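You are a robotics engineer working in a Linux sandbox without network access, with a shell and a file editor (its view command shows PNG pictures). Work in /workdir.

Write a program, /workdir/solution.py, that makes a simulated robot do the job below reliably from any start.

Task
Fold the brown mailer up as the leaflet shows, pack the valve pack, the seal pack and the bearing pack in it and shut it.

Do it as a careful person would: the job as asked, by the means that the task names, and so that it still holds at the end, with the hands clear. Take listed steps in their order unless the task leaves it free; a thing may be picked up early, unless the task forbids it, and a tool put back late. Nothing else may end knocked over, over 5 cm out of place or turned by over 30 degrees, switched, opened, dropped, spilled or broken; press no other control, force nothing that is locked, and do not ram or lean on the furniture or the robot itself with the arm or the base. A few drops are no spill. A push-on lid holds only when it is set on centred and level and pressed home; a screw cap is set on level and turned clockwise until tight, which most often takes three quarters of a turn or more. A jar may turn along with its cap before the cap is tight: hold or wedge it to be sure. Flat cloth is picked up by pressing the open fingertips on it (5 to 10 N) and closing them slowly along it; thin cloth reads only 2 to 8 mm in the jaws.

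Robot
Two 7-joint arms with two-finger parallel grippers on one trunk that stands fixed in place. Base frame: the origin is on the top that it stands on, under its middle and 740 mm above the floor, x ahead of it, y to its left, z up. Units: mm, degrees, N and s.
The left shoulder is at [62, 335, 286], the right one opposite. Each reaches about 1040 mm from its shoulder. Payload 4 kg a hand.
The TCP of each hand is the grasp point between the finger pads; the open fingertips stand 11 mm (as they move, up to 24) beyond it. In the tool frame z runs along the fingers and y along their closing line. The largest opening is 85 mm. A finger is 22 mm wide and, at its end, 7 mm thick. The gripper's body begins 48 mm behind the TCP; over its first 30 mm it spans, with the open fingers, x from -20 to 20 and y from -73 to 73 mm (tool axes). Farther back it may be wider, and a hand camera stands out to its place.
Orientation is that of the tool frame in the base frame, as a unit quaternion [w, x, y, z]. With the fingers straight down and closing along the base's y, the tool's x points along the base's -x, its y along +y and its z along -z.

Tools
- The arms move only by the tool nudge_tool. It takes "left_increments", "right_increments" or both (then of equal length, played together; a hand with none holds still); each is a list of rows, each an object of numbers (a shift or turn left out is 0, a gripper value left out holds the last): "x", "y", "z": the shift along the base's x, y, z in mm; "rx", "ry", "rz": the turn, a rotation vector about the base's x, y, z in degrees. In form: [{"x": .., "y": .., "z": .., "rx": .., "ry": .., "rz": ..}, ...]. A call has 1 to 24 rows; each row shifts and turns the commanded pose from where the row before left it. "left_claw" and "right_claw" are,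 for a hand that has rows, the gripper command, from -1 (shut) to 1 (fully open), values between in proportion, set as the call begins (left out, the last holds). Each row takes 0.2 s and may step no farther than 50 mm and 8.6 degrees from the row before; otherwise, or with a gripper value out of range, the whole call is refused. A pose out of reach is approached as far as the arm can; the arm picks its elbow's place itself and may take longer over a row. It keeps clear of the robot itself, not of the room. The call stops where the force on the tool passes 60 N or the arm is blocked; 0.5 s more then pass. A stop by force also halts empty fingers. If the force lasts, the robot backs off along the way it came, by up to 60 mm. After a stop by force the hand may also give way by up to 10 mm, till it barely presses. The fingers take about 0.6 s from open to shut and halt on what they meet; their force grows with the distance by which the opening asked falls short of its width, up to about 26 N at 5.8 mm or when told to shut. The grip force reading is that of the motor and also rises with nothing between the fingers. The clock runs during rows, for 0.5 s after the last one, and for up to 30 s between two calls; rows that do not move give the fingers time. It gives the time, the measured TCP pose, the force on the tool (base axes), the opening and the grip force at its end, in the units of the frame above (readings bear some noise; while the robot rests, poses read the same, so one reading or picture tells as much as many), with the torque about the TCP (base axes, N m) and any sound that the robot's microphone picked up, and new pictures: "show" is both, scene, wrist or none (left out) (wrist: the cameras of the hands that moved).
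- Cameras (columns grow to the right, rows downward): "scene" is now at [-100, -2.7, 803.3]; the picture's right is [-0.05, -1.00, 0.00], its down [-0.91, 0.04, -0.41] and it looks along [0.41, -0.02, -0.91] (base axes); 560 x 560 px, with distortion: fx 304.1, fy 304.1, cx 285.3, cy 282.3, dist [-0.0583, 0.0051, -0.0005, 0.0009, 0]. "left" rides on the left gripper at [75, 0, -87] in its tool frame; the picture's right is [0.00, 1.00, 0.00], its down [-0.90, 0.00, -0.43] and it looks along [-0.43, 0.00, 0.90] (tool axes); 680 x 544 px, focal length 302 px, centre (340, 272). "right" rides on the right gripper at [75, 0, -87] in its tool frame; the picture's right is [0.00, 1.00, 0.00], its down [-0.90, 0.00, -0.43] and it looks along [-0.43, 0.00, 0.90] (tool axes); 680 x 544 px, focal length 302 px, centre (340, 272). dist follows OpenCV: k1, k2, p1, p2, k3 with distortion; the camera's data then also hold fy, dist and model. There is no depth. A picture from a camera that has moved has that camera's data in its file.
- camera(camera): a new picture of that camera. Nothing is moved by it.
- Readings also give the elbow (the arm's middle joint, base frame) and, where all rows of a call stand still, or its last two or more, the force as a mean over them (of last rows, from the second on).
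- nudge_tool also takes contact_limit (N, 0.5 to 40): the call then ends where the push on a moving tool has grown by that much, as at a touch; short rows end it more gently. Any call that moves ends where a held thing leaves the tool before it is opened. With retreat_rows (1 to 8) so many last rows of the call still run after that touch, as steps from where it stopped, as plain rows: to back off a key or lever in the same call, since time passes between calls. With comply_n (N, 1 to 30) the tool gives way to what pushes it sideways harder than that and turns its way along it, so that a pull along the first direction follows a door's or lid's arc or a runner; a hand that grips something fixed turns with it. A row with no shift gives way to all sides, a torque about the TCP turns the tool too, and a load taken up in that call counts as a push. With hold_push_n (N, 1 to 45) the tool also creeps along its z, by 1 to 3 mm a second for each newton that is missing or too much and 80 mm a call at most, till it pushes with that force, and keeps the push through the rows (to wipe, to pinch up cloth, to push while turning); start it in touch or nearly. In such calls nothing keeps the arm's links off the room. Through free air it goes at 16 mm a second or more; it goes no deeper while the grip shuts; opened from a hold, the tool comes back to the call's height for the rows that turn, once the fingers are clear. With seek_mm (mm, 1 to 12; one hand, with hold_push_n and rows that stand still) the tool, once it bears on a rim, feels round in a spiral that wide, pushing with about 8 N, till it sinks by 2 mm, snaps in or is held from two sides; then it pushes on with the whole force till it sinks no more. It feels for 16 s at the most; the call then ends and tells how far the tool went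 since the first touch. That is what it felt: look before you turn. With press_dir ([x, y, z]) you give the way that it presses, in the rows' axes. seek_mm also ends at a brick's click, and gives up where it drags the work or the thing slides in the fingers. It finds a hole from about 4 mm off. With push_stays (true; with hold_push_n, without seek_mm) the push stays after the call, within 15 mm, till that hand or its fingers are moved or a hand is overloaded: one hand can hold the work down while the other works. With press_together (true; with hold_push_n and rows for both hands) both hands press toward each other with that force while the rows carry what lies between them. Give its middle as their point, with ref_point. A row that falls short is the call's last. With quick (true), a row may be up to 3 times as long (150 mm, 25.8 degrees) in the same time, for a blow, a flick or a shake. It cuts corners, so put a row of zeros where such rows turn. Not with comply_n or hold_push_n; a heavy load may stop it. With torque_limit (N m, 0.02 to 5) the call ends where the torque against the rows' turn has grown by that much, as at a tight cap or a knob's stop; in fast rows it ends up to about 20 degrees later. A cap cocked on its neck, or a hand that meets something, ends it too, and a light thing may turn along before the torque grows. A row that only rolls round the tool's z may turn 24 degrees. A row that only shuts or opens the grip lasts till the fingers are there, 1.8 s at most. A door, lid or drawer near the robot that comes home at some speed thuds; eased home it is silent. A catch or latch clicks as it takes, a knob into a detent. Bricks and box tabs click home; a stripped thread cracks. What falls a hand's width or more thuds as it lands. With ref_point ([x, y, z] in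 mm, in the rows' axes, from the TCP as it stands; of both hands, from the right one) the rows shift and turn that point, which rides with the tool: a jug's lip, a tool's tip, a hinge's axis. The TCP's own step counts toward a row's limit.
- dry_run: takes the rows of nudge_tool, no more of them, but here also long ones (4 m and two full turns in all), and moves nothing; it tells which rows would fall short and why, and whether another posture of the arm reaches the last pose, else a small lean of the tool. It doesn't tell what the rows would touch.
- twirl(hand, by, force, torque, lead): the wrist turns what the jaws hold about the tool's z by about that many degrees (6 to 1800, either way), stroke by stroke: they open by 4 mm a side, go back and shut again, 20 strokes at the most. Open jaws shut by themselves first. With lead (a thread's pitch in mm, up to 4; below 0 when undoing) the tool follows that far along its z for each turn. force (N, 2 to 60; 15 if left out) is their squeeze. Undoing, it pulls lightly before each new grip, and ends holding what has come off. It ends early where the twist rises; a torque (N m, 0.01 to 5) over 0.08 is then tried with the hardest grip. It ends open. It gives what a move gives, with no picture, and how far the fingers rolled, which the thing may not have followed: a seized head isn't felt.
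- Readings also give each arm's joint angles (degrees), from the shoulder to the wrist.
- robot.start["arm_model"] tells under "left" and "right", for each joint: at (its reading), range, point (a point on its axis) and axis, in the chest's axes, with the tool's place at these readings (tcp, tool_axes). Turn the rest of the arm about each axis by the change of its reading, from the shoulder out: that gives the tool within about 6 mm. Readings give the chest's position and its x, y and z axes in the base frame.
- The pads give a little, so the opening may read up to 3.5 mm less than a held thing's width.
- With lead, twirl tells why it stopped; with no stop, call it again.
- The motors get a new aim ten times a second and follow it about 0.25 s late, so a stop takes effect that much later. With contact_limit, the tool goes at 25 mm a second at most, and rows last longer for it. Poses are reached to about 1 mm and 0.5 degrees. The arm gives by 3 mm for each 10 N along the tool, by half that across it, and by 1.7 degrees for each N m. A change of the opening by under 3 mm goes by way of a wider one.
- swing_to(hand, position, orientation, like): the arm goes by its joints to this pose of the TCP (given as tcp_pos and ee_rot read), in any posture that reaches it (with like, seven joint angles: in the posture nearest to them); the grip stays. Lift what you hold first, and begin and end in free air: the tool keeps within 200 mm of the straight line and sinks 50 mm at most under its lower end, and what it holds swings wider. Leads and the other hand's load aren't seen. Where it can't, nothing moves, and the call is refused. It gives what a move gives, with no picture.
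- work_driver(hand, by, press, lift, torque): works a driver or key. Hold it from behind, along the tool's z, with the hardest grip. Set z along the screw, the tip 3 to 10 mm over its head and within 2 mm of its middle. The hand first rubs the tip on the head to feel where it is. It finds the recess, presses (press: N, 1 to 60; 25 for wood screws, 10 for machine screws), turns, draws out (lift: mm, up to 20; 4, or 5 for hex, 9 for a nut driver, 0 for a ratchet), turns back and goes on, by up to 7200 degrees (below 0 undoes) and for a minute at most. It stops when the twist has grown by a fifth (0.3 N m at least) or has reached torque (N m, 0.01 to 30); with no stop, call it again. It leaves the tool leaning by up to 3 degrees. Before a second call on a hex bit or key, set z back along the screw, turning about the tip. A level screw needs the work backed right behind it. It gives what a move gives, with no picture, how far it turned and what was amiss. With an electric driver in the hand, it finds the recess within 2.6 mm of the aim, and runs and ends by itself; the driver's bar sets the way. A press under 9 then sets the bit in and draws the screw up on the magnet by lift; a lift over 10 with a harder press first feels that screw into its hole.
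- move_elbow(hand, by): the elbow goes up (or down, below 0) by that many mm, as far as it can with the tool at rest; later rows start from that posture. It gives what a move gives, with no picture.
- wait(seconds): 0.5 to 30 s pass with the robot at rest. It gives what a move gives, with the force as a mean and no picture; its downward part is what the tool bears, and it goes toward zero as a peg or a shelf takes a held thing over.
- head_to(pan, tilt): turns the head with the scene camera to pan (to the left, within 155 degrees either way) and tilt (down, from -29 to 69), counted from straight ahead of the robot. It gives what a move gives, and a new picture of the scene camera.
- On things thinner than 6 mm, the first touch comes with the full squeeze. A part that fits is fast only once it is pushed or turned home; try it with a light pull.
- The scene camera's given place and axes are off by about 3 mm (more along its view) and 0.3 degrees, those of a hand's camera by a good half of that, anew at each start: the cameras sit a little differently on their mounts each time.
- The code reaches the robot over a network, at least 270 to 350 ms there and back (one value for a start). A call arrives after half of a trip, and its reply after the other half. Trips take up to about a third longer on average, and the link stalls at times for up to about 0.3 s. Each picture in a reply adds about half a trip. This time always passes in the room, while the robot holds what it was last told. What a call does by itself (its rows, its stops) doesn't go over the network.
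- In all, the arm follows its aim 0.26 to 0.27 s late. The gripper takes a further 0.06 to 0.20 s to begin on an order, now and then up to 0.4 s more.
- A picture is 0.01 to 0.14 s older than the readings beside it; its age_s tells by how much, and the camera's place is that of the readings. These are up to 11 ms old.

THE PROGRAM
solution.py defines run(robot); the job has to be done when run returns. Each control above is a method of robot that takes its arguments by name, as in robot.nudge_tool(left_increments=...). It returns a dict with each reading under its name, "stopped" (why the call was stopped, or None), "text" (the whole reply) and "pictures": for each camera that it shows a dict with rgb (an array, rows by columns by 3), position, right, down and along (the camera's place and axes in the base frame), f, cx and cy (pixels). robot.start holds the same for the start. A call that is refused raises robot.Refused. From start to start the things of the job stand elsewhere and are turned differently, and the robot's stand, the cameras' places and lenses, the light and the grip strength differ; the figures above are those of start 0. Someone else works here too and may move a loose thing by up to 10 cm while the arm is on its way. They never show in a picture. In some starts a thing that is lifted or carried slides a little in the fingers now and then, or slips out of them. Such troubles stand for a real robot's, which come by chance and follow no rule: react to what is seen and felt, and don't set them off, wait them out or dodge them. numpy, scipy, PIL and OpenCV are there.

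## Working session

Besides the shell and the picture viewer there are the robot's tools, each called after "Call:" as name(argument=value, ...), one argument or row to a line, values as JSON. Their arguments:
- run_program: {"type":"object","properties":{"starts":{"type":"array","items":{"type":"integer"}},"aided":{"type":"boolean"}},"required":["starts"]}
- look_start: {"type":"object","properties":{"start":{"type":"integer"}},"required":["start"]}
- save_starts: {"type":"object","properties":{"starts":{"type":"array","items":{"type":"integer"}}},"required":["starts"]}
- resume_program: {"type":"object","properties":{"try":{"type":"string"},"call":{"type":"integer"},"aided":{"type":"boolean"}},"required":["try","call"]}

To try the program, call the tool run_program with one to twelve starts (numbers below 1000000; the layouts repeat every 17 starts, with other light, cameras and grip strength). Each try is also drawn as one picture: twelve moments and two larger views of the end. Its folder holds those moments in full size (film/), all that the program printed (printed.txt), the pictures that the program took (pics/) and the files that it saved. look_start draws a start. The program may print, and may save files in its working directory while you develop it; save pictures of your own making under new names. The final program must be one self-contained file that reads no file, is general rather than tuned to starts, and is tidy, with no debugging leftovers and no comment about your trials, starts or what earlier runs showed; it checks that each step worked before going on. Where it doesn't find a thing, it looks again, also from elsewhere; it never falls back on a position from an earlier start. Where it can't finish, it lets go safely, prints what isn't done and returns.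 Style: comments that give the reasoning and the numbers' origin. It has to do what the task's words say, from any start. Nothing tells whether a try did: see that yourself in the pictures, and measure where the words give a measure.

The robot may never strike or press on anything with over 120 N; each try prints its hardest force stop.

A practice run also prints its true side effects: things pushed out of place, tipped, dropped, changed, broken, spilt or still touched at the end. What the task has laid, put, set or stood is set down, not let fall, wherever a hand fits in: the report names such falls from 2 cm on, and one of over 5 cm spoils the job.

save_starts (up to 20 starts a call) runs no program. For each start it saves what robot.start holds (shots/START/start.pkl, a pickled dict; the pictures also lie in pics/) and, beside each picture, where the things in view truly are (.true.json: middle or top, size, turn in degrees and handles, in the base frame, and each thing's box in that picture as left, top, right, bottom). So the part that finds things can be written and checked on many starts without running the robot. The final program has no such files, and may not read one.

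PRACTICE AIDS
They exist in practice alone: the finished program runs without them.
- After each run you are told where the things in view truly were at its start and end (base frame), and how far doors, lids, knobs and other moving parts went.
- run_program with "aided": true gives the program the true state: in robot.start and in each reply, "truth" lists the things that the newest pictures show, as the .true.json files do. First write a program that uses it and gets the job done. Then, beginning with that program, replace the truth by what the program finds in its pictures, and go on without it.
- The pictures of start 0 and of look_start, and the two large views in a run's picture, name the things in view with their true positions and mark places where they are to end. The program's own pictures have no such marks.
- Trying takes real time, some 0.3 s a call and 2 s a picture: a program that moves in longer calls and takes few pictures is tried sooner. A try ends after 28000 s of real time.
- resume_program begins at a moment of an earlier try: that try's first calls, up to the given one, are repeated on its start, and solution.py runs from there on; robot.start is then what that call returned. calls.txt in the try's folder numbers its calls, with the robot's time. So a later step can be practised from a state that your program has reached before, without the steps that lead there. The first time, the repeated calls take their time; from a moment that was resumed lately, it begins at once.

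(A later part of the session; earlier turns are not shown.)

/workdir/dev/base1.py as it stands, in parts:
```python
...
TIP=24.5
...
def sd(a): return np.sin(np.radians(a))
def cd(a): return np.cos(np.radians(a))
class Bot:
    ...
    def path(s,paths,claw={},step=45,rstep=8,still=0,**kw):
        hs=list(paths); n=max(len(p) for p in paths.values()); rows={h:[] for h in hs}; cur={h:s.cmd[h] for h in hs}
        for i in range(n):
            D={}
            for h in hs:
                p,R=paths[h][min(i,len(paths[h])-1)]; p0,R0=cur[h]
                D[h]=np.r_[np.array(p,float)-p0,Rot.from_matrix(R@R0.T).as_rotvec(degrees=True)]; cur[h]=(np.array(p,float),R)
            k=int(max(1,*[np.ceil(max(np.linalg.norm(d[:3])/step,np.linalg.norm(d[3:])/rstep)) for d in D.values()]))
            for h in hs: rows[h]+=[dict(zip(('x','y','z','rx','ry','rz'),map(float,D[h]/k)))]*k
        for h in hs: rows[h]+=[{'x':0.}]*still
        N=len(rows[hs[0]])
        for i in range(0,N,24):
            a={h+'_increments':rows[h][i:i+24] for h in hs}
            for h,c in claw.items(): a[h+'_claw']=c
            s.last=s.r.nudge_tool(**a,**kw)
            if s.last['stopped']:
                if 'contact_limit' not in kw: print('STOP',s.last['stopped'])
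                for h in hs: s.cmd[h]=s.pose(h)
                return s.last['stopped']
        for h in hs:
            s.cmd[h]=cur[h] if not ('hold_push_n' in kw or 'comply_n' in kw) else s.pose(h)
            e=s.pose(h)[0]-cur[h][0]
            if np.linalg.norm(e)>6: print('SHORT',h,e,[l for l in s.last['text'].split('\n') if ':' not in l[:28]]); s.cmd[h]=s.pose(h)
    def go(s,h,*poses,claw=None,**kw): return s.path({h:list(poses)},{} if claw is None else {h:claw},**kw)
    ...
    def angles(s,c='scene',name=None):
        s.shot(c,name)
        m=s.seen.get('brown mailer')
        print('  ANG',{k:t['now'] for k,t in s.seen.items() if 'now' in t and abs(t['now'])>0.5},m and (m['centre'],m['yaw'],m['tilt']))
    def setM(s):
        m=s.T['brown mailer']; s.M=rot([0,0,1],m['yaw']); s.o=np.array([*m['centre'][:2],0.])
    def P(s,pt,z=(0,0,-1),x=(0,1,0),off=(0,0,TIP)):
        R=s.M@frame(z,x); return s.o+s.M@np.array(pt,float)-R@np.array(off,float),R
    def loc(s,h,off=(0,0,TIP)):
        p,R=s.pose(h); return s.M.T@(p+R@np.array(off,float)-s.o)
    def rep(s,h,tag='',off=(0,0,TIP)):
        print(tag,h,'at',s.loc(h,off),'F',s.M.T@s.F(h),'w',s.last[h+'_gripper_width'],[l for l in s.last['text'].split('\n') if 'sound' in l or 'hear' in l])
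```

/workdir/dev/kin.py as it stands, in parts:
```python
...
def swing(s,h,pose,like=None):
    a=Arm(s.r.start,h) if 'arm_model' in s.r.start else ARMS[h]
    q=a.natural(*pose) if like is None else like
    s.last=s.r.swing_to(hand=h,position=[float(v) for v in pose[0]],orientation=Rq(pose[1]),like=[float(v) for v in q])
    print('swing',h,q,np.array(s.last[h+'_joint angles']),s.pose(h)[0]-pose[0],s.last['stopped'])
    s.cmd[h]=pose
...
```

Call:
run_program(
  starts=[12],
  aided=true,
)

```text
start 12: the program ran to its end; ended at 128 s after 56 calls; force stops 0; side effects: spares mailer is still touched; picture: runs/005_start12/film.png
truly, at the start (base frame, mm): brown mailer middle [265.0, -62.0, 2.0], turned 105.0 degrees; valve pack middle [279.0, -392.0, 10.0], turned 102.0 degrees; brown mailer inside top [262.0, -63.0, 3.0], turned 105.0 degrees; seal pack middle [171.0, -310.0, 9.0], turned 112.0 degrees; bearing pack middle [71.0, 183.0, 9.0], turned 96.0 degrees; brown mailer left inner wall middle [320.0, -264.0, 2.0], turned to 0.0 degrees (shut 90.0, open 0.0); brown mailer front wall middle [360.0, -36.0, 2.0], turned to 0.0 degrees (shut 90.0, open 0.0); brown mailer left front ear middle [394.0, -167.0, 2.0], turned to -0.0 degrees (shut 90.0, open 0.0); brown mailer left wall top middle [311.0, -231.0, 2.0], turned to 0.0 degrees (shut 90.0, open 0.0); brown mailer left outer wall middle [302.0, -197.0, 2.0], turned to 0.0 degrees (shut 90.0, open 0.0); brown mailer right front ear middle [324.0, 93.0, 2.0], turned to -0.0 degrees (shut 90.0, open 0.0); brown mailer left back ear middle [207.0, -217.0, 2.0], turned to 0.0 degrees (shut 90.0, open 0.0)
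truly, at the end (base frame, mm): brown mailer middle [261.0, -63.0, 2.0], turned 106.0 degrees; valve pack middle [279.0, -392.0, 10.0], turned 102.0 degrees; brown mailer inside top [257.0, -64.0, 3.0], turned 106.0 degrees; seal pack middle [171.0, -310.0, 9.0], turned 112.0 degrees; bearing pack middle [71.0, 183.0, 9.0], turned 96.0 degrees; brown mailer left outer wall middle [301.0, -197.0, 2.0], turned to 0.0 degrees (shut 90.0, open 0.0); brown mailer front wall middle [355.0, -35.0, 2.0], turned to 0.0 degrees (shut 90.0, open 0.0); brown mailer left back ear middle [207.0, -219.0, 2.0], turned to 0.0 degrees (shut 90.0, open 0.0); brown mailer back wall middle [167.0, -90.0, 2.0], turned to 0.0 degrees (shut 90.0, open 0.0); brown mailer left wall top middle [311.0, -230.0, 2.0], turned to -0.0 degrees (shut 90.0, open 0.0); brown mailer right front ear middle [316.0, 94.0, 2.0], turned to -0.0 degrees (shut 90.0, open 0.0); brown mailer left inner wall middle [320.0, -263.0, 2.0], turned to 0.0 degrees (shut 90.0, open 0.0); brown mailer left front ear middle [392.0, -165.0, 2.0], turned to 0.0 degrees (shut 90.0, open 0.0); brown mailer right outer wall middle [222.0, 72.0, 2.0], turned to -0.0 degrees (shut 90.0, open 0.0); brown mailer left lid wing middle [107.0, -234.0, 2.0], turned to 0.0 degrees (shut 90.0, open 0.0); brown mailer lid middle [75.0, -118.0, 2.0], turned to -0.0 degrees (shut 90.0, open 0.0)
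truly, parts that move: brown mailer left inner wall turns from 90 (shut) to 0 (open) degrees: 0 at the start, 0 to 0 on the way, 0 at the end; brown mailer front wall turns from 90 (shut) to 0 (open) degrees: 0 at the start, 0 to 0 on the way, 0 at the end; brown mailer left front ear turns from 90 (shut) to 0 (open) degrees: -0 at the start, -0 to -0 on the way, 0 at the end; brown mailer left wall top turns from 90 (shut) to 0 (open) degrees: 0 at the start, 0 to 0 on the way, -0 at the end; brown mailer left outer wall turns from 90 (shut) to 0 (open) degrees: 0 at the start, 0 to 0 on the way, 0 at the end; brown mailer right front ear turns from 90 (shut) to 0 (open) degrees: -0 at the start, -0 to -0 on the way, -0 at the end; brown mailer left back ear turns from 90 (shut) to 0 (open) degrees: 0 at the start, 0 to 0 on the way, 0 at the end; brown mailer right outer wall turns from 90 (shut) to 0 (open) degrees: 0 at the start, 0 to 0 on the way, -0 at the end
   4.5 133.5 -23.1  41.9   6.5] [ 0.  -0.5  0.2] None
 right at [-69.8  30.1   3.2] F [-0.6 -0.8  0.6] w 0.0 []
 right at [-69.7  29.9   2.3] F [-2.   0.1 13.9] w 0.0 []
above left at [  60.2 -136.8    9.9] F [0.  0.8 0.5] w 0.1 []
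table left at [  60.2 -136.    -0.4] F [ 0.8 -0.1  1.4] w 0.1 []
up left at [  60.  -136.    -0.4] F [ 0.7  0.4 -0.2] w 0.1 []
edge left at [  60.2 -125.1    0.5] F [ 0.5 -0.5  0.1] w 0.1 []
a3 left at [  59.4 -124.9    2.4] F [-0.1  0.2  0.5] w 0.1 []
a6 left at [  59.5 -124.7    5.5] F [0.2 0.4 0.4] w 0.1 []
a10 left at [  59.9 -124.1    9.3] F [ 0.6  0.6 -0.8] w 0.1 []
  ANG {} ([261.0, -63.0, 2.0], 106.0, 0)
a20 left at [  60.  -122.    17.5] F [-0.4  0.9  0.1] w 0.1 []
a30 left at [  59.7 -117.9   25. ] F [0.2 0.3 0.4] w 0.1 []
a45 left at [  59.4 -108.4   35.5] F [-0.1  0.1 -0.5] w 0.1 []
  ANG {} ([261.0, -63.0, 2.0], 106.0, 0)
v-100 left at [  59.5 -100.6   39.4] F [-0.9 -0.2 -0.2] w 0.1 []
v-90 left at [ 59.6 -91.   39.4] F [ 0.6 -0.3 -0.7] w 0.1 []
v-80 left at [ 59.4 -81.1  40. ] F [-0.7 -0.7 -0.7] w 0.1 []
v-70 left at [ 60.  -71.3  39.9] F [-1.3  0.3 -0.2] w 0.1 []
v-68 left at [ 59.4 -69.5  39.7] F [ 0.4 -0.6 -0.5] w 0.1 []
  ANG {} ([261.0, -63.0, 2.0], 106.0, 0)
  ANG {} ([261.0, -63.0, 2.0], 106.0, 0)
  ANG {} ([261.0, -63.0, 2.0], 106.0, 0)
a90 left at [ 59.9 -68.5  45.4] F [-0.2  0.1 -0.6] w 0.1 []
a100 left at [ 59.3 -59.8  45.4] F [-0.   0.6  0.5] w 0.1 []
a110 left at [ 59.4 -53.4  43.6] F [ 0.2 -0.5 -0.6] w 0.1 []
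  ANG {} ([261.0, -63.0, 2.0], 106.0, 0)
  ANG {} ([261.0, -63.0, 2.0], 106.0, 0)
a90 left at [ 60.4 -69.1  46. ] F [0.5 0.9 0.6] w 0.1 []
a100 left at [ 59.7 -60.4  45.9] F [ 0.1  0.1 -0.2] w 0.1 []
a110 left at [ 60.1 -52.6  44.6] F [-0.1 -0.1 -0.7] w 0.1 []
a120 left at [ 59.7 -46.   40.9] F [ 0.4 -0.1  0.4] w 0.1 []
a130 left at [ 59.3 -38.9  36.8] F [-0.6  0.2 -0.1] w 0.1 []
  ANG {} ([261.0, -63.0, 2.0], 106.0, 0)
  ANG {} ([261.0, -63.0, 2.0], 106.0, 0)
a90 left at [ 59.8 -68.7  46.2] F [ 0.8 -0.2  0.6] w 0.1 []
a100 left at [ 60.3 -60.4  45.8] F [-0.3 -0.2  0. ] w 0.1 []
a110 left at [ 59.9 -53.2  44.7] F [ 0.6 -0.1  1.5] w 0.1 []
a120 left at [ 59.7 -45.9  40.7] F [0.1 0.7 0. ] w 0.1 []
a130 left at [ 59.4 -39.6  36.7] F [-0.5  0.5  0. ] w 0.1 []
a140 left at [ 59.8 -33.1  31.3] F [-0.2  1.   0.6] w 0.1 []
a150 left at [ 59.6 -28.7  24.7] F [-0.1 -0.2 -0.1] w 0.1 []
  ANG {} ([261.0, -63.0, 2.0], 106.0, 0)
  ANG {} ([261.0, -63.0, 2.0], 106.0, 0)
  ANG {} ([261.0, -63.0, 2.0], 106.0, 0)
```

```bash
cd /workdir; cat $(ls -d runs/* | tail -1)/printed.txt | cut -c1-220 | head -45
```

```text
swing left [ 48.5  25.7   8.8  99.6  -4.7  55.  -52.9] [ 48.2  25.8   8.4  99.4  -4.4  55.1 -52.9] [ 0.3  0.2 -0.1] None
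swing right [ 26.7   4.3   0.2 133.5 -22.5  41.4   5.4] [ 30.4   4.2   4.5 133.5 -23.1  41.9   6.5] [ 0.  -0.5  0.2] None
 right at [-69.8  30.1   3.2] F [-0.6 -0.8  0.6] w 0.0 []
 right at [-69.7  29.9   2.3] F [-2.   0.1 13.9] w 0.0 []
above left at [  60.2 -136.8    9.9] F [0.  0.8 0.5] w 0.1 []
table left at [  60.2 -136.    -0.4] F [ 0.8 -0.1  1.4] w 0.1 []
up left at [  60.  -136.    -0.4] F [ 0.7  0.4 -0.2] w 0.1 []
edge left at [  60.2 -125.1    0.5] F [ 0.5 -0.5  0.1] w 0.1 []
a3 left at [  59.4 -124.9    2.4] F [-0.1  0.2  0.5] w 0.1 []
a6 left at [  59.5 -124.7    5.5] F [0.2 0.4 0.4] w 0.1 []
a10 left at [  59.9 -124.1    9.3] F [ 0.6  0.6 -0.8] w 0.1 []
  ANG {} ([261.0, -63.0, 2.0], 106.0, 0)
a20 left at [  60.  -122.    17.5] F [-0.4  0.9  0.1] w 0.1 []
a30 left at [  59.7 -117.9   25. ] F [0.2 0.3 0.4] w 0.1 []
a45 left at [  59.4 -108.4   35.5] F [-0.1  0.1 -0.5] w 0.1 []
  ANG {} ([261.0, -63.0, 2.0], 106.0, 0)
v-100 left at [  59.5 -100.6   39.4] F [-0.9 -0.2 -0.2] w 0.1 []
v-90 left at [ 59.6 -91.   39.4] F [ 0.6 -0.3 -0.7] w 0.1 []
v-80 left at [ 59.4 -81.1  40. ] F [-0.7 -0.7 -0.7] w 0.1 []
v-70 left at [ 60.  -71.3  39.9] F [-1.3  0.3 -0.2] w 0.1 []
v-68 left at [ 59.4 -69.5  39.7] F [ 0.4 -0.6 -0.5] w 0.1 []
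  ANG {} ([261.0, -63.0, 2.0], 106.0, 0)
  ANG {} ([261.0, -63.0, 2.0], 106.0, 0)
  ANG {} ([261.0, -63.0, 2.0], 106.0, 0)
a90 left at [ 59.9 -68.5  45.4] F [-0.2  0.1 -0.6] w 0.1 []
a100 left at [ 59.3 -59.8  45.4] F [-0.   0.6  0.5] w 0.1 []
a110 left at [ 59.4 -53.4  43.6] F [ 0.2 -0.5 -0.6] w 0.1 []
  ANG {} ([261.0, -63.0, 2.0], 106.0, 0)
  ANG {} ([261.0, -63.0, 2.0], 106.0, 0)
a90 left at [ 60.4 -69.1  46. ] F [0.5 0.9 0.6] w 0.1 []
a100 left at [ 59.7 -60.4  45.9] F [ 0.1  0.1 -0.2] w 0.1 []
a110 left at [ 60.1 -52.6  44.6] F [-0.1 -0.1 -0.7] w 0.1 []
a120 left at [ 59.7 -46.   40.9] F [ 0.4 -0.1  0.4] w 0.1 []
a130 left at [ 59.3 -38.9  36.8] F [-0.6  0.2 -0.1] w 0.1 []
  ANG {} ([261.0, -63.0, 2.0], 106.0, 0)
  ANG {} ([261.0, -63.0, 2.0], 106.0, 0)
a90 left at [ 59.8 -68.7  46.2] F [ 0.8 -0.2  0.6] w 0.1 []
a100 left at [ 60.3 -60.4  45.8] F [-0.3 -0.2  0. ] w 0.1 []
a110 left at [ 59.9 -53.2  44.7] F [ 0.6 -0.1  1.5] w 0.1 []
a120 left at [ 59.7 -45.9  40.7] F [0.1 0.7 0. ] w 0.1 []
a130 left at [ 59.4 -39.6  36.7] F [-0.5  0.5  0. ] w 0.1 []
a140 left at [ 59.8 -33.1  31.3] F [-0.2  1.   0.6] w 0.1 []
a150 left at [ 59.6 -28.7  24.7] F [-0.1 -0.2 -0.1] w 0.1 []
  ANG {} ([261.0, -63.0, 2.0], 106.0, 0)
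  ANG {} ([261.0, -63.0, 2.0], 106.0, 0)
```

```bash
cd /workdir; cat dev/base1.py dev/kin.py > solution.py; cat >> solution.py <<'EOF'
def run(robot):
    b=Bot(robot); b.setM()
    zr=(sd(15),-sd(15),-cd(15))
    b.swing('left',b.P((30,-140,150),x=(0,-1,0)))
    b.swing('right',b.P((30,45,150),zr,(-1,0,0)))
    b.path({'right':[b.P((30,45,15),zr,(-1,0,0))],'left':[b.P((30,-140,150),x=(0,-1,0))]},{'left':-1,'right':-1})
    b.go('right',b.P((30,45,0),zr,(-1,0,0)),contact_limit=5,step=3); b.rep('right')
    p,R=b.cmd['right']; b.go('right',(p+[0,0,-7],R),still=2); b.rep('right')
    off=(-11,0,TIP)
    L=lambda v,w:b.P((30,v,w),x=(0,-1,0),off=off)
    b.go('left',L(-136,10))
    b.go('left',L(-136,-4),contact_limit=3,step=2); b.rep('left','table',off)
    b.go('left',L(-136,0.3),still=2)
    b.go('left',L(-122,0.3),contact_limit=4,step=2); b.rep('left','edge',off)
    v0=b.loc('left',off)[1]; r=-66.5-v0-1
    for a in [3,6,10,20,30,45]:
        b.go('left',L(-66.5-r*cd(a),0.3+r*sd(a)-a/8),still=3); b.rep('left',f'a{a}',off)
        if a in (10,45): b.angles()
    if b.T['front wall']['now']<10: return
    for v in [-100,-90,-80,-70,-68]:
        b.go('left',L(v,40),still=3); b.rep('left',f'v{v}',off)
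    b.angles()
    b.go('left',L(-125,30),still=3); b.angles(); robot.wait(seconds=10); b.angles()
    for a in (110,130,150):
        b.go('left',L(-85,45))
        for a2 in range(90,a+1,20):
            b.go('left',L(-66.5-45*cd(a2)-1.5*sd(a2),1.5+45*sd(a2)-1.5*cd(a2)),still=3); b.rep('left',f'a{a2}',off)
        b.angles()
        b.go('left',*[L(-66.5-45*cd(a2)-1.5*sd(a2),1.5+45*sd(a2)-1.5*cd(a2)) for a2 in range(a,89,-10)],L(-120,40)); b.angles()
    robot.wait(seconds=20); b.angles()
EOF
```

```text
(no output)
```

Call:
run_program(
  starts=[12],
  aided=true,
)

```text
start 12: the program ran to its end; ended at 41 s after 18 calls; force stops 0; side effects: none; picture: runs/006_start12/film.png
truly, at the start (base frame, mm): brown mailer middle [265.0, -62.0, 2.0], turned 105.0 degrees; valve pack middle [279.0, -392.0, 10.0], turned 102.0 degrees; brown mailer inside top [262.0, -63.0, 3.0], turned 105.0 degrees; seal pack middle [171.0, -310.0, 9.0], turned 112.0 degrees; bearing pack middle [71.0, 183.0, 9.0], turned 96.0 degrees; brown mailer left inner wall middle [320.0, -264.0, 2.0], turned to 0.0 degrees (shut 90.0, open 0.0); brown mailer front wall middle [360.0, -36.0, 2.0], turned to 0.0 degrees (shut 90.0, open 0.0); brown mailer left front ear middle [394.0, -167.0, 2.0], turned to -0.0 degrees (shut 90.0, open 0.0); brown mailer left wall top middle [311.0, -231.0, 2.0], turned to 0.0 degrees (shut 90.0, open 0.0); brown mailer left outer wall middle [302.0, -197.0, 2.0], turned to 0.0 degrees (shut 90.0, open 0.0); brown mailer right front ear middle [324.0, 93.0, 2.0], turned to -0.0 degrees (shut 90.0, open 0.0); brown mailer left back ear middle [207.0, -217.0, 2.0], turned to 0.0 degrees (shut 90.0, open 0.0)
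truly, at the end (base frame, mm): brown mailer middle [258.0, -64.0, 2.0], turned 105.0 degrees; valve pack middle [279.0, -392.0, 10.0], turned 102.0 degrees; brown mailer inside top [254.0, -65.0, 3.0], turned 105.0 degrees; seal pack middle [171.0, -310.0, 9.0], turned 112.0 degrees; bearing pack middle [71.0, 183.0, 9.0], turned 96.0 degrees; brown mailer front wall middle [352.0, -38.0, 2.0], turned to -0.0 degrees (shut 90.0, open 0.0); brown mailer back wall middle [163.0, -90.0, 2.0], turned to 0.0 degrees (shut 90.0, open 0.0); brown mailer right front ear middle [316.0, 92.0, 2.0], turned to 0.0 degrees (shut 90.0, open 0.0); brown mailer right outer wall middle [221.0, 71.0, 2.0], turned to -0.0 degrees (shut 90.0, open 0.0); brown mailer right back ear middle [129.0, 41.0, 2.0], turned to 0.0 degrees (shut 90.0, open 0.0); brown mailer left front ear middle [387.0, -168.0, 2.0], turned to 0.0 degrees (shut 90.0, open 0.0); brown mailer right wall top middle [212.0, 105.0, 2.0], turned to -0.0 degrees (shut 90.0, open 0.0); brown mailer lid middle [70.0, -115.0, 2.0], turned to 0.0 degrees (shut 90.0, open 0.0); brown mailer left back ear middle [200.0, -219.0, 2.0], turned to 0.0 degrees (shut 90.0, open 0.0); brown mailer left outer wall middle [295.0, -199.0, 2.0], turned to 0.0 degrees (shut 90.0, open 0.0); brown mailer right lid wing middle [37.0, 1.0, 2.0], turned to 0.0 degrees (shut 90.0, open 0.0)
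truly, parts that move: brown mailer left inner wall turns from 90 (shut) to 0 (open) degrees: 0 at the start, 0 to 0 on the way, 0 at the end; brown mailer front wall turns from 90 (shut) to 0 (open) degrees: 0 at the start, 0 to 0 on the way, -0 at the end; brown mailer left front ear turns from 90 (shut) to 0 (open) degrees: -0 at the start, -0 to -0 on the way, 0 at the end; brown mailer left wall top turns from 90 (shut) to 0 (open) degrees: 0 at the start, 0 to 0 on the way, -0 at the end; brown mailer left outer wall turns from 90 (shut) to 0 (open) degrees: 0 at the start, 0 to 0 on the way, 0 at the end; brown mailer right front ear turns from 90 (shut) to 0 (open) degrees: -0 at the start, -0 to -0 on the way, 0 at the end; brown mailer left back ear turns from 90 (shut) to 0 (open) degrees: 0 at the start, 0 to 0 on the way, 0 at the end; brown mailer right outer wall turns from 90 (shut) to 0 (open) degrees: 0 at the start, 0 to 0 on the way, -0 at the end
swing left [ 50.8  28.7   9.7  94.6  -5.6  57.2 -54.3] [ 51.6  28.8  10.6  94.4  -5.8  57.4 -54.1] [ 0.3 -0.4  0.1] None
swing right [  66.6    1.     4.3  140.     2.3   18.3 -137.4] [  69.7    0.9    7.3  140.1    2.4   18.4 -137.4] [-0.4 -0.2 -0.3] None
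SHORT right [ 0.5  0.5 86.7] ['right hand out of reach, approached as far as the arm can: row 2 (row 2: joint 4 at its end (1 is at the shoulder); short by 42.0 mm and 0.0 degrees)', "left joints allow a turn about the tool's z of: [290.0, -170.0]", "right joints allow a turn about the tool's z of: [60.0, -360.0]"]
SHORT right [ 0.9  2.5 88.9] ['right hand out of reach, approached as far as the arm can: row 3 (row 3: joint 4, 7 at its end (1 is at the shoulder); short by 4.0 mm and 0.0 degrees)', "right joints allow a turn about the tool's z of: [60.0, -360.0]"]
 right at [32.  43.8 88.8] F [ 0.2 -0.4 -0.5] w 0.0 []
 right at [33.4 42.5 82.5] F [ 0.2 -0.6 -0.8] w 0.0 []
table left at [  31.2 -135.9   -0.5] F [ 1.2 -0.7  1.3] w 0.0 []
edge left at [  28.8 -122.5    0.5] F [-0.2  0.1  0.5] w 0.0 []
a3 left at [  29.4 -121.5    2.7] F [ 0.3 -1.   0.2] w 0.0 []
a6 left at [  28.7 -120.9    5.6] F [-0.1 -0.5  0.4] w 0.0 []
a10 left at [  28.9 -120.8    8.5] F [-0.1 -0.6 -0.1] w 0.0 []
  ANG {} ([258.0, -64.0, 2.0], 105.0, 0)
a20 left at [  29.  -118.3   16.8] F [-0.3  0.1 -0.7] w 0.0 []
a30 left at [  29.1 -114.5   23.9] F [0.6 0.7 0.4] w 0.0 []
a45 left at [  29.  -105.8   33.1] F [ 0.2 -1.3  0. ] w 0.0 []
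  ANG {} ([258.0, -64.0, 2.0], 105.0, 0)
```

```bash
cd /workdir; cat > dev/top.py <<'EOF'
import numpy as np, cv2, pickle, json
from PIL import Image
def proj(p,X):
    d=X-p['position']; z=d@p['along']; x=d@p['right']/z; y=d@p['down']/z
    if 'dist' in p:
        k1,k2,p1,p2,k3=p['dist']; r=x*x+y*y; f=1+k1*r+k2*r*r+k3*r**3
        x,y=x*f+2*p1*x*y+p2*(r+2*x*x),y*f+p1*(r+2*y*y)+2*p2*x*y
    return x*p['f']+p['cx'],y*p.get('fy',p['f'])+p['cy']
S=.25
xs=np.arange(900,-500,-1/S); ys=np.arange(850,-850,-1/S); yy,xx=np.meshgrid(ys,xs)
W=Image.new('RGB',(len(ys)*4,len(xs)*5))
for i in range(17):
    p=pickle.load(open(f'shots/{i}/start.pkl','rb'))['pictures']['scene']
    x,y=proj(p,np.stack([xx,yy,0*xx],-1))
    im=cv2.remap(p['rgb'],x.astype('f4'),y.astype('f4'),cv2.INTER_LINEAR)
    for X in (0,200,400,600): cv2.line(im,(0,int((900-X)*S)),(999,int((900-X)*S)),(255,0,0))
    for Y in (-330,0,330): cv2.line(im,(int((850-Y)*S),0),(int((850-Y)*S),999),(255,0,0))
    cv2.putText(im,str(i),(5,25),0,.9,(255,0,255),2)
    W.paste(Image.fromarray(im),((i%4)*len(ys),(i//4)*len(xs)))
W.save('pics/m3.png')
EOF
python3 dev/top.py
```

```text
(no output)
```

View /workdir/pics/m3.png

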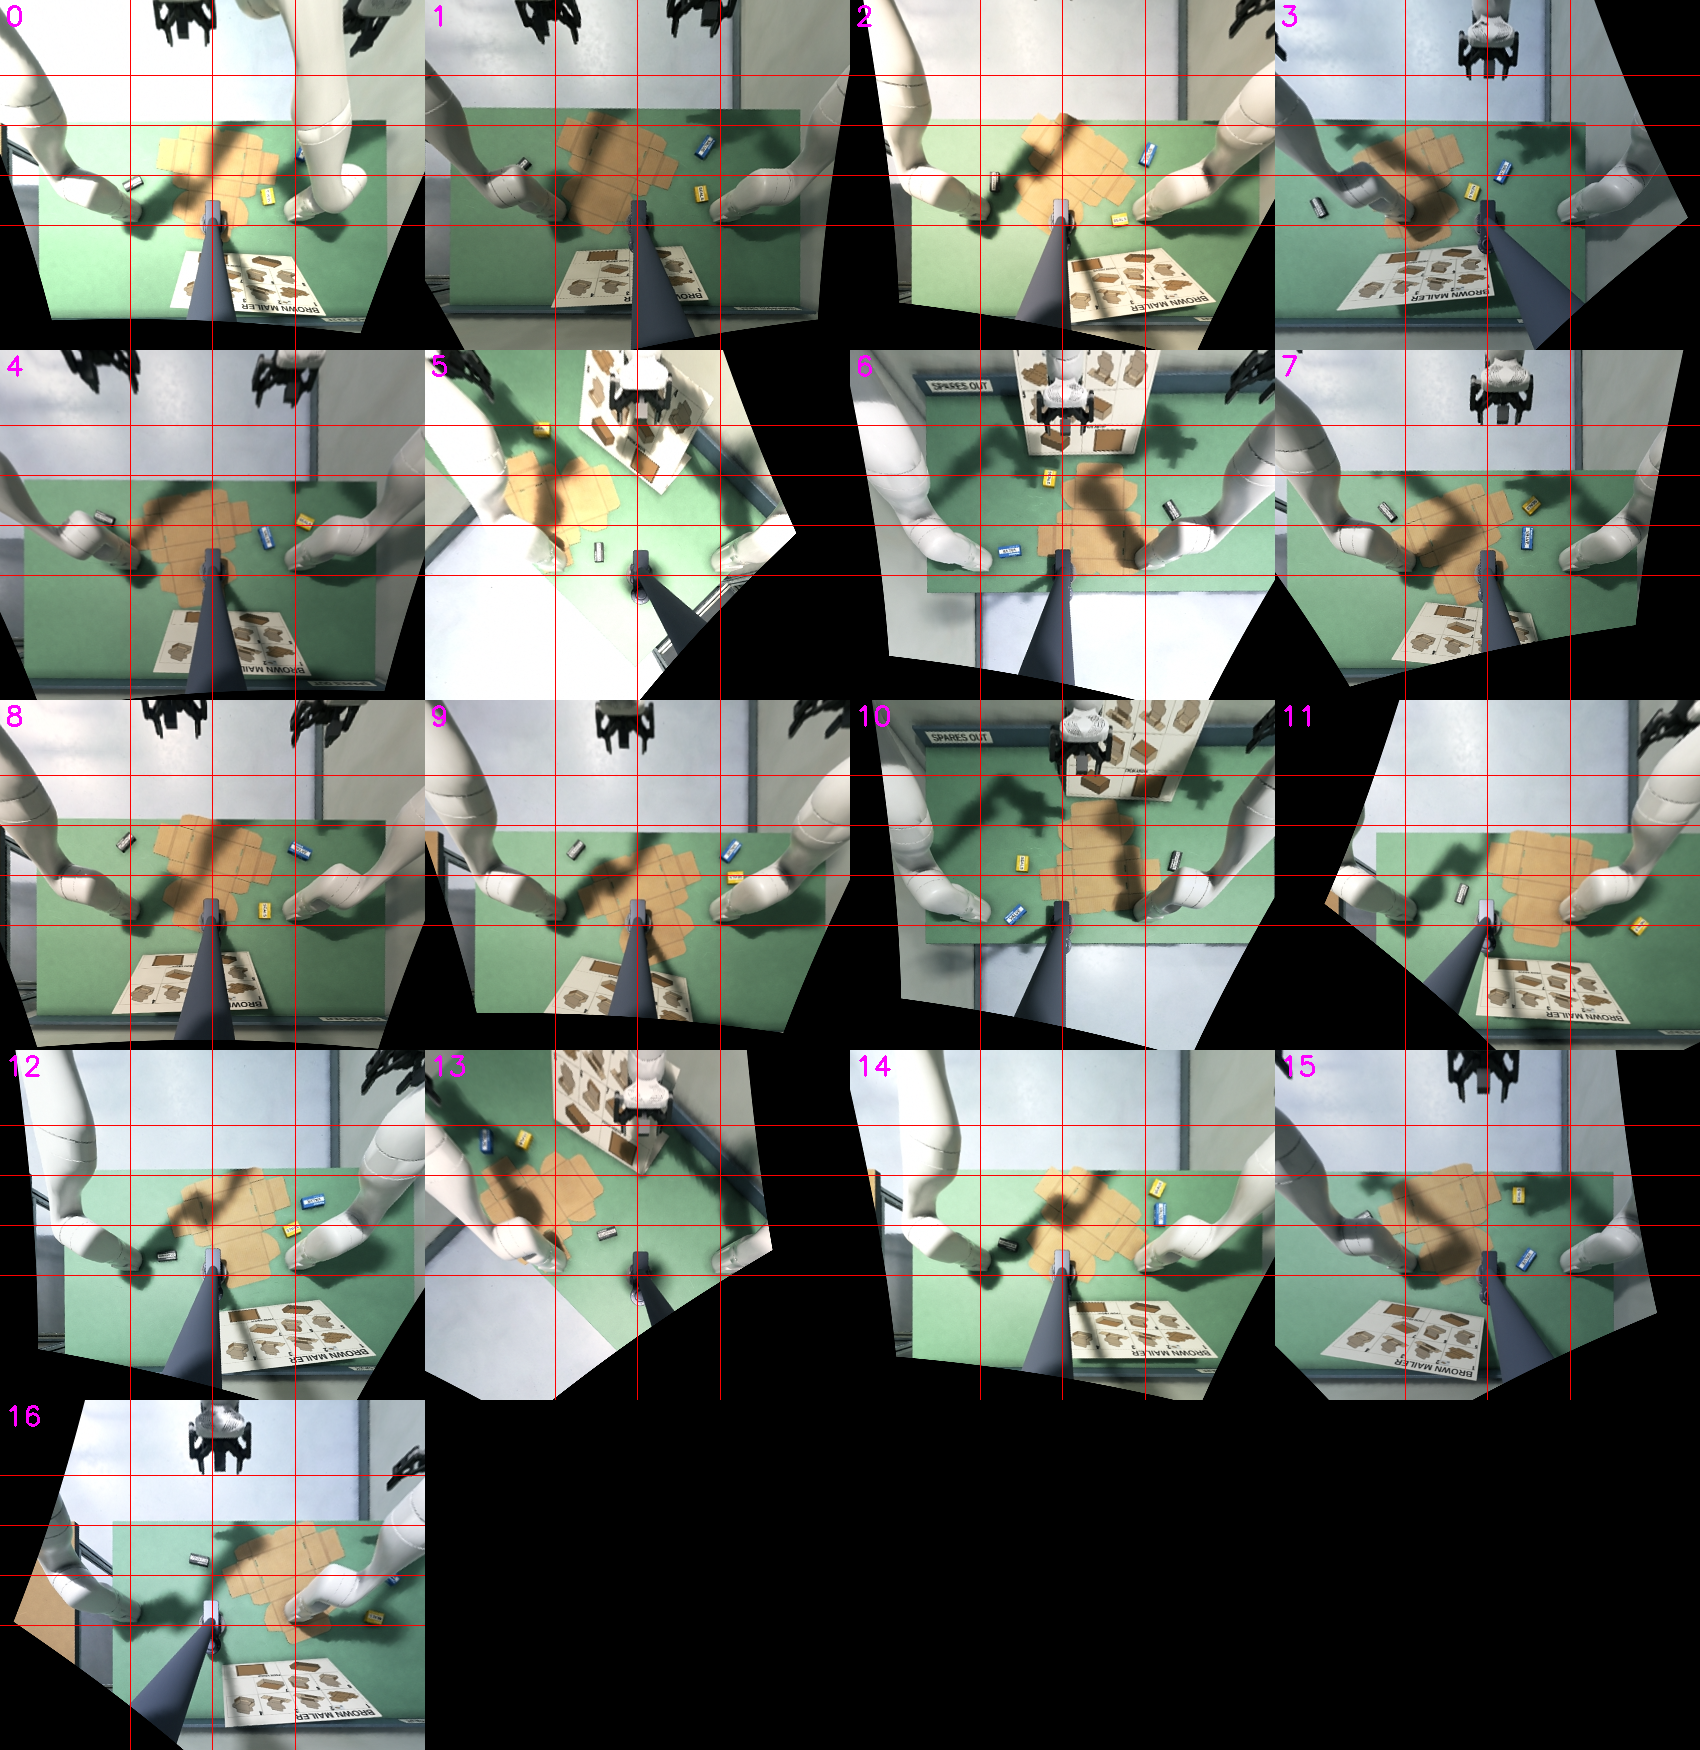

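```bash
cd /workdir; sed -i 's/zr=(sd(15),-sd(15),-cd(15))/zr=(0,0,-1)/; s/(30,45,/(0,45,/g; s/b.P((30,/b.P((0,/g' solution.py; grep -n "b.P((" solution.py | head
```

```text
111:    b.swing('left',b.P((0,-140,150),x=(0,-1,0)))
112:    b.swing('right',b.P((0,45,150),zr,(-1,0,0)))
113:    b.path({'right':[b.P((0,45,15),zr,(-1,0,0))],'left':[b.P((0,-140,150),x=(0,-1,0))]},{'left':-1,'right':-1})
114:    b.go('right',b.P((0,45,0),zr,(-1,0,0)),contact_limit=5,step=3); b.rep('right')
117:    L=lambda v,w:b.P((0,v,w),x=(0,-1,0),off=off)
```

Call:
run_program(
  starts=[12],
  aided=true,
)

```text
start 12: the program ran to its end; ended at 40 s after 17 calls; force stops 0; side effects: spares mailer is still touched; picture: runs/007_start12/film.png
truly, at the start (base frame, mm): brown mailer middle [265.0, -62.0, 2.0], turned 105.0 degrees; valve pack middle [279.0, -392.0, 10.0], turned 102.0 degrees; brown mailer inside top [262.0, -63.0, 3.0], turned 105.0 degrees; seal pack middle [171.0, -310.0, 9.0], turned 112.0 degrees; bearing pack middle [71.0, 183.0, 9.0], turned 96.0 degrees; brown mailer left inner wall middle [320.0, -264.0, 2.0], turned to 0.0 degrees (shut 90.0, open 0.0); brown mailer front wall middle [360.0, -36.0, 2.0], turned to 0.0 degrees (shut 90.0, open 0.0); brown mailer left front ear middle [394.0, -167.0, 2.0], turned to -0.0 degrees (shut 90.0, open 0.0); brown mailer left wall top middle [311.0, -231.0, 2.0], turned to 0.0 degrees (shut 90.0, open 0.0); brown mailer left outer wall middle [302.0, -197.0, 2.0], turned to 0.0 degrees (shut 90.0, open 0.0); brown mailer right front ear middle [324.0, 93.0, 2.0], turned to -0.0 degrees (shut 90.0, open 0.0); brown mailer left back ear middle [207.0, -217.0, 2.0], turned to 0.0 degrees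 (shut 90.0, open 0.0)
truly, at the end (base frame, mm): brown mailer middle [265.0, -62.0, 2.0], turned 105.0 degrees; valve pack middle [279.0, -392.0, 10.0], turned 102.0 degrees; brown mailer inside top [262.0, -63.0, 3.0], turned 105.0 degrees; seal pack middle [171.0, -310.0, 9.0], turned 112.0 degrees; bearing pack middle [71.0, 183.0, 9.0], turned 96.0 degrees; brown mailer back wall middle [171.0, -87.0, 2.0], turned to 0.0 degrees (shut 90.0, open 0.0); brown mailer front wall middle [360.0, -37.0, 2.0], turned to -0.0 degrees (shut 90.0, open 0.0); brown mailer left back ear middle [207.0, -217.0, 2.0], turned to 0.0 degrees (shut 90.0, open 0.0); brown mailer right back ear middle [137.0, 43.0, 2.0], turned to 0.0 degrees (shut 90.0, open 0.0); brown mailer left front ear middle [394.0, -167.0, 2.0], turned to -0.0 degrees (shut 90.0, open 0.0); brown mailer right front ear middle [324.0, 93.0, 2.0], turned to -0.0 degrees (shut 90.0, open 0.0); brown mailer left outer wall middle [302.0, -197.0, 2.0], turned to 0.0 degrees (shut 90.0, open 0.0); brown mailer right outer wall middle [229.0, 73.0, 2.0], turned to 0.0 degrees (shut 90.0, open 0.0); brown mailer lid middle [78.0, -112.0, 2.0], turned to -0.0 degrees (shut 90.0, open 0.0); brown mailer left wall top middle [311.0, -231.0, 2.0], turned to -0.0 degrees (shut 90.0, open 0.0); brown mailer right wall top middle [220.0, 107.0, 2.0], turned to -0.0 degrees (shut 90.0, open 0.0)
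truly, parts that move: brown mailer left inner wall turns from 90 (shut) to 0 (open) degrees: 0 at the start, 0 to 0 on the way, 0 at the end; brown mailer front wall turns from 90 (shut) to 0 (open) degrees: 0 at the start, 0 to 0 on the way, -0 at the end; brown mailer left front ear turns from 90 (shut) to 0 (open) degrees: -0 at the start, -0 to -0 on the way, -0 at the end; brown mailer left wall top turns from 90 (shut) to 0 (open) degrees: 0 at the start, 0 to 0 on the way, -0 at the end; brown mailer left outer wall turns from 90 (shut) to 0 (open) degrees: 0 at the start, 0 to 0 on the way, 0 at the end; brown mailer right front ear turns from 90 (shut) to 0 (open) degrees: -0 at the start, -0 to -0 on the way, -0 at the end; brown mailer left back ear turns from 90 (shut) to 0 (open) degrees: 0 at the start, 0 to 0 on the way, 0 at the end; brown mailer right outer wall turns from 90 (shut) to 0 (open) degrees: 0 at the start, 0 to 0 on the way, 0 at the end
swing left [ 52.7  31.7  10.3  89.2  -6.3  59.6 -55.7] [ 53.   31.8  10.6  89.   -6.4  59.9 -55.6] [-0.4 -0.1  0.3] None
swing right [  75.7   10.2   20.9  123.8   -5.    46.8 -126.6] [  75.5   10.1   20.5  123.8   -4.7   46.8 -127.2] [-0.6 -0.1  0.3] None
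 right at [-0.2 45.3  2.5] F [-0.  -0.4  0.4] w 0.0 []
SHORT right [0.  0.  6.6] ["right joints allow a turn about the tool's z of: [120.0, -360.0]"]
 right at [-0.1 45.3  2.1] F [-2.7  1.9 19.6] w 0.0 []
table left at [   0.  -135.6   -0.6] F [ 0.4 -0.2  1.1] w 0.0 []
edge left at [  -0.3 -121.9    0.2] F [0.2 0.6 0.4] w 0.0 []
a3 left at [  -0.7 -121.     2.7] F [-0.2  0.6 -0.1] w 0.0 []
a6 left at [  -0.3 -120.3    5.3] F [-0.1  0.5  1.4] w 0.0 []
a10 left at [  -0.3 -120.1    8.4] F [ 0.3  0.  -0.7] w 0.0 []
  ANG {} ([265.0, -62.0, 2.0], 105.0, 0)
a20 left at [  -0.5 -117.8   16.9] F [-0.1  0.   0.6] w 0.0 []
a30 left at [  -0.2 -113.7   23.4] F [0.5 0.3 0. ] w 0.0 []
a45 left at [  -0.2 -105.    33.1] F [-0.1 -0.1  0. ] w 0.0 []
  ANG {} ([265.0, -62.0, 2.0], 105.0, 0)
```

```bash
cd /workdir; sed -i 's/b.P((0,/b.P((28,/g' solution.py; sed -i 's/if np.linalg.norm(e)>6:/if np.linalg.norm(e)>14:/' solution.py dev/base1.py
```

```text
(no output)
```

Call:
run_program(
  starts=[12],
  aided=true,
)

```text
start 12: the program ran to its end; ended at 39 s after 17 calls; force stops 0; side effects: spares mailer is still touched; picture: runs/008_start12/film.png
truly, at the start (base frame, mm): brown mailer middle [265.0, -62.0, 2.0], turned 105.0 degrees; valve pack middle [279.0, -392.0, 10.0], turned 102.0 degrees; brown mailer inside top [262.0, -63.0, 3.0], turned 105.0 degrees; seal pack middle [171.0, -310.0, 9.0], turned 112.0 degrees; bearing pack middle [71.0, 183.0, 9.0], turned 96.0 degrees; brown mailer left inner wall middle [320.0, -264.0, 2.0], turned to 0.0 degrees (shut 90.0, open 0.0); brown mailer front wall middle [360.0, -36.0, 2.0], turned to 0.0 degrees (shut 90.0, open 0.0); brown mailer left front ear middle [394.0, -167.0, 2.0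], turned to -0.0 degrees (shut 90.0, open 0.0); brown mailer left wall top middle [311.0, -231.0, 2.0], turned to 0.0 degrees (shut 90.0, open 0.0); brown mailer left outer wall middle [302.0, -197.0, 2.0], turned to 0.0 degrees (shut 90.0, open 0.0); brown mailer right front ear middle [324.0, 93.0, 2.0], turned to -0.0 degrees (shut 90.0, open 0.0); brown mailer left back ear middle [207.0, -217.0, 2.0], turned to 0.0 degrees (shut 90.0, open 0.0)
truly, at the end (base frame, mm): brown mailer middle [257.0, -64.0, 2.0], turned 105.0 degrees; valve pack middle [279.0, -392.0, 10.0], turned 102.0 degrees; brown mailer inside top [253.0, -65.0, 3.0], turned 105.0 degrees; seal pack middle [171.0, -310.0, 9.0], turned 112.0 degrees; bearing pack middle [71.0, 183.0, 9.0], turned 96.0 degrees; brown mailer front wall middle [351.0, -38.0, 2.0], turned to 1.1 degrees (shut 90.0, open 0.0); brown mailer back wall middle [162.0, -90.0, 2.0], turned to -0.0 degrees (shut 90.0, open 0.0); brown mailer right outer wall middle [220.0, 71.0, 2.0], turned to 0.0 degrees (shut 90.0, open 0.0); brown mailer right front ear middle [314.0, 91.0, 2.0], turned to 0.0 degrees (shut 90.0, open 0.0); brown mailer right back ear middle [128.0, 40.0, 2.0], turned to 0.0 degrees (shut 90.0, open 0.0); brown mailer right wall top middle [211.0, 104.0, 2.0], turned to -0.0 degrees (shut 90.0, open 0.0); brown mailer lid middle [69.0, -116.0, 2.0], turned to 0.0 degrees (shut 90.0, open 0.0); brown mailer left front ear middle [386.0, -169.0, 2.0], turned to 0.0 degrees (shut 90.0, open 0.0); brown mailer left outer wall middle [294.0, -199.0, 2.0], turned to 0.0 degrees (shut 90.0, open 0.0); brown mailer left back ear middle [199.0, -220.0, 2.0], turned to 0.0 degrees (shut 90.0, open 0.0);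 brown mailer right inner wall middle [202.0, 137.0, 2.0], turned to -0.0 degrees (shut 90.0, open 0.0)
truly, parts that move: brown mailer left inner wall turns from 90 (shut) to 0 (open) degrees: 0 at the start, 0 to 0 on the way, 0 at the end; brown mailer front wall turns from 90 (shut) to 0 (open) degrees: 0 at the start, 0 to 1.3 on the way, 1.1 at the end; brown mailer left front ear turns from 90 (shut) to 0 (open) degrees: -0 at the start, -0 to -0 on the way, 0 at the end; brown mailer left wall top turns from 90 (shut) to 0 (open) degrees: 0 at the start, 0 to 0 on the way, -0 at the end; brown mailer left outer wall turns from 90 (shut) to 0 (open) degrees: 0 at the start, 0 to 0 on the way, 0 at the end; brown mailer right front ear turns from 90 (shut) to 0 (open) degrees: -0 at the start, -0 to -0 on the way, 0 at the end; brown mailer left back ear turns from 90 (shut) to 0 (open) degrees: 0 at the start, 0 to 0 on the way, 0 at the end; brown mailer right outer wall turns from 90 (shut) to 0 (open) degrees: 0 at the start, 0 to 0 on the way, 0 at the end
swing left [ 51.   28.9   9.7  94.2  -5.6  57.4 -54.4] [ 51.2  29.1  10.1  93.8  -5.8  57.8 -54.1] [ 0.7 -0.1  0. ] None
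swing right [  83.4   12.9   26.4  120.8   -7.7   47.9 -127.3] [  80.2   12.6   22.5  120.7   -6.4   47.8 -128.8] [-0.5  0.   0.3] None
 right at [28.3 45.3  2.4] F [0.7 0.  1.1] w 0.0 []
 right at [28.3 45.3  2. ] F [-1.6  1.7 17.8] w 0.0 []
table left at [  27.7 -136.2   -0.6] F [-0.1 -0.5  0.9] w 0.0 []
edge left at [  28.3 -121.9    0.5] F [ 0.2 -0.3  0.4] w 0.0 []
a3 left at [  28.4 -121.2    2.3] F [ 0.6 -1.5  0. ] w 0.0 []
a6 left at [  27.8 -121.     5.2] F [ 0.6 -2.2  0.1] w 0.0 []
a10 left at [  28.3 -119.4    8.7] F [0.3 0.  0. ] w 0.0 []
  ANG {'front wall': 1.1} ([257.0, -64.0, 2.0], 105.0, 0)
a20 left at [  28.2 -117.4   16.5] F [ 0.4  0.8 -0.3] w 0.0 []
a30 left at [  28.1 -113.8   23.5] F [-0.7  0.3 -0.7] w 0.0 []
a45 left at [  27.6 -104.7   33.3] F [-0.6  0.3  0.7] w 0.0 []
  ANG {'front wall': 1.1} ([257.0, -64.0, 2.0], 105.0, 0)
```

View /workdir/runs/008_start12/film.png

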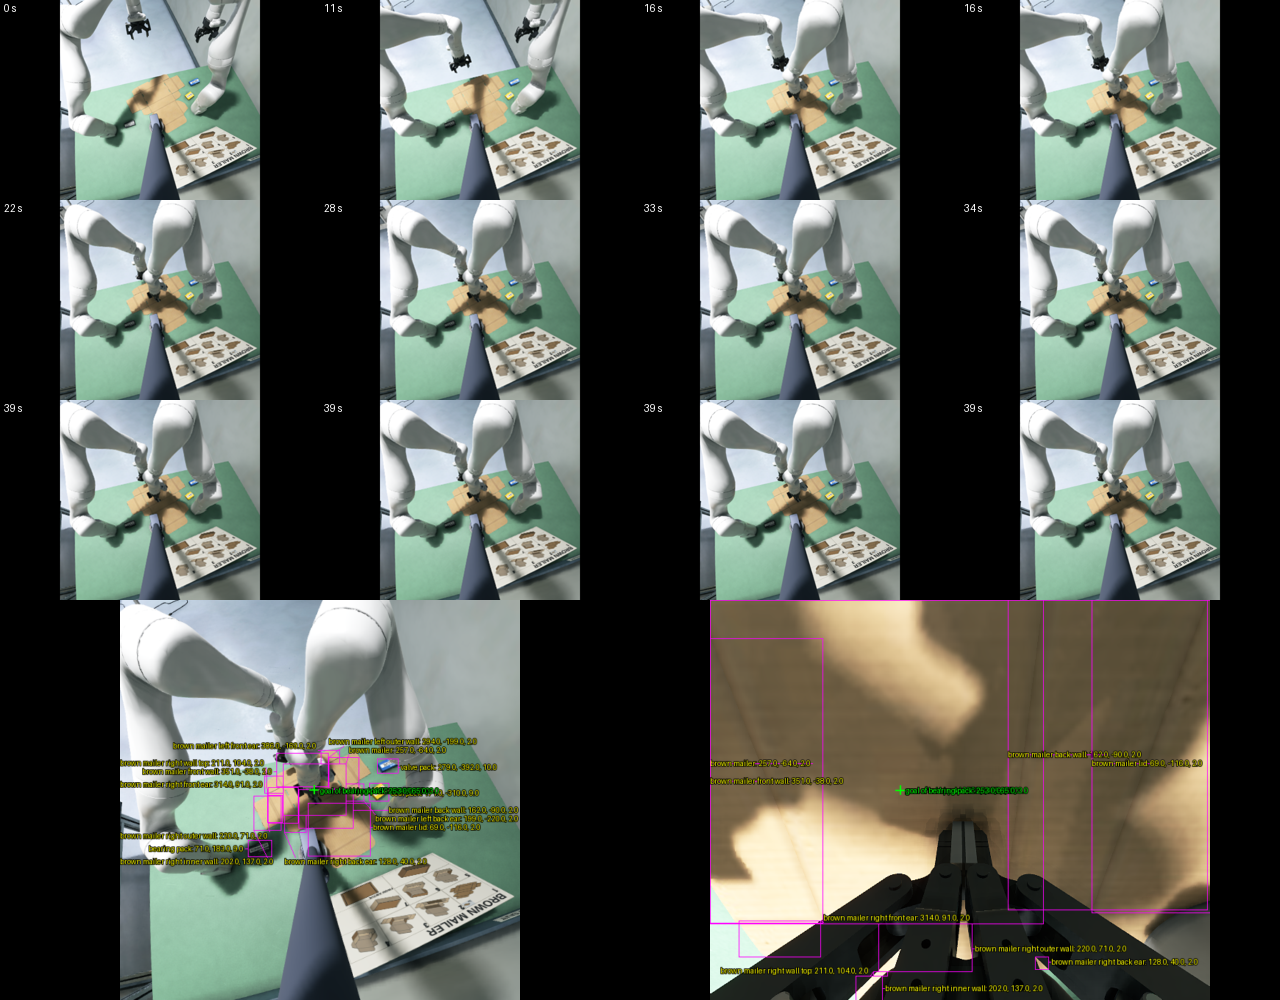

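```bash
cd /workdir; cat runs/008_start12/calls.txt; ls -la --time-style=full-iso runs/008_start12 runs/008_start12/pics | cut -c30-
```

```text
1 10.9 s swing_to
2 14.8 s swing_to
3 16.3 s nudge_tool
4 18.4 s nudge_tool
5 19.9 s nudge_tool
6 21.6 s nudge_tool
7 23.9 s nudge_tool
8 25.4 s nudge_tool
9 27.9 s nudge_tool
10 29.6 s nudge_tool
11 31.3 s nudge_tool
12 33.2 s nudge_tool
13 33.5 s camera
14 35.4 s nudge_tool
15 37.1 s nudge_tool
16 38.8 s nudge_tool
17 39.1 s camera


096 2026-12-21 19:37:57.204419999 +0000 .
096 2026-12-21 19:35:50.408415629 +0000 ..
336 1970-01-01 00:00:00.000000000 +0000 calls.txt
096 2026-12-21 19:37:57.188419998 +0000 film
897 1970-01-01 00:00:00.000000000 +0000 film.png
096 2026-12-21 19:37:20.767676871 +0000 pics
982 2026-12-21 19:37:20.780418744 +0000 printed.txt
485 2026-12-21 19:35:50.419522699 +0000 solution.py



96 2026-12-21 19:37:20.767676871 +0000 .
96 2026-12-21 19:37:57.204419999 +0000 ..
92 1970-01-01 00:00:00.000000000 +0000 000_left.json
52 1970-01-01 00:00:00.000000000 +0000 000_left.png
93 1970-01-01 00:00:00.000000000 +0000 000_right.json
42 1970-01-01 00:00:00.000000000 +0000 000_right.png
74 1970-01-01 00:00:00.000000000 +0000 000_scene.json
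31 1970-01-01 00:00:00.000000000 +0000 000_scene.png
71 1970-01-01 00:00:00.000000000 +0000 018_scene.json
19 1970-01-01 00:00:00.000000000 +0000 018_scene.png
72 1970-01-01 00:00:00.000000000 +0000 023_scene.json
00 1970-01-01 00:00:00.000000000 +0000 023_scene.png
```

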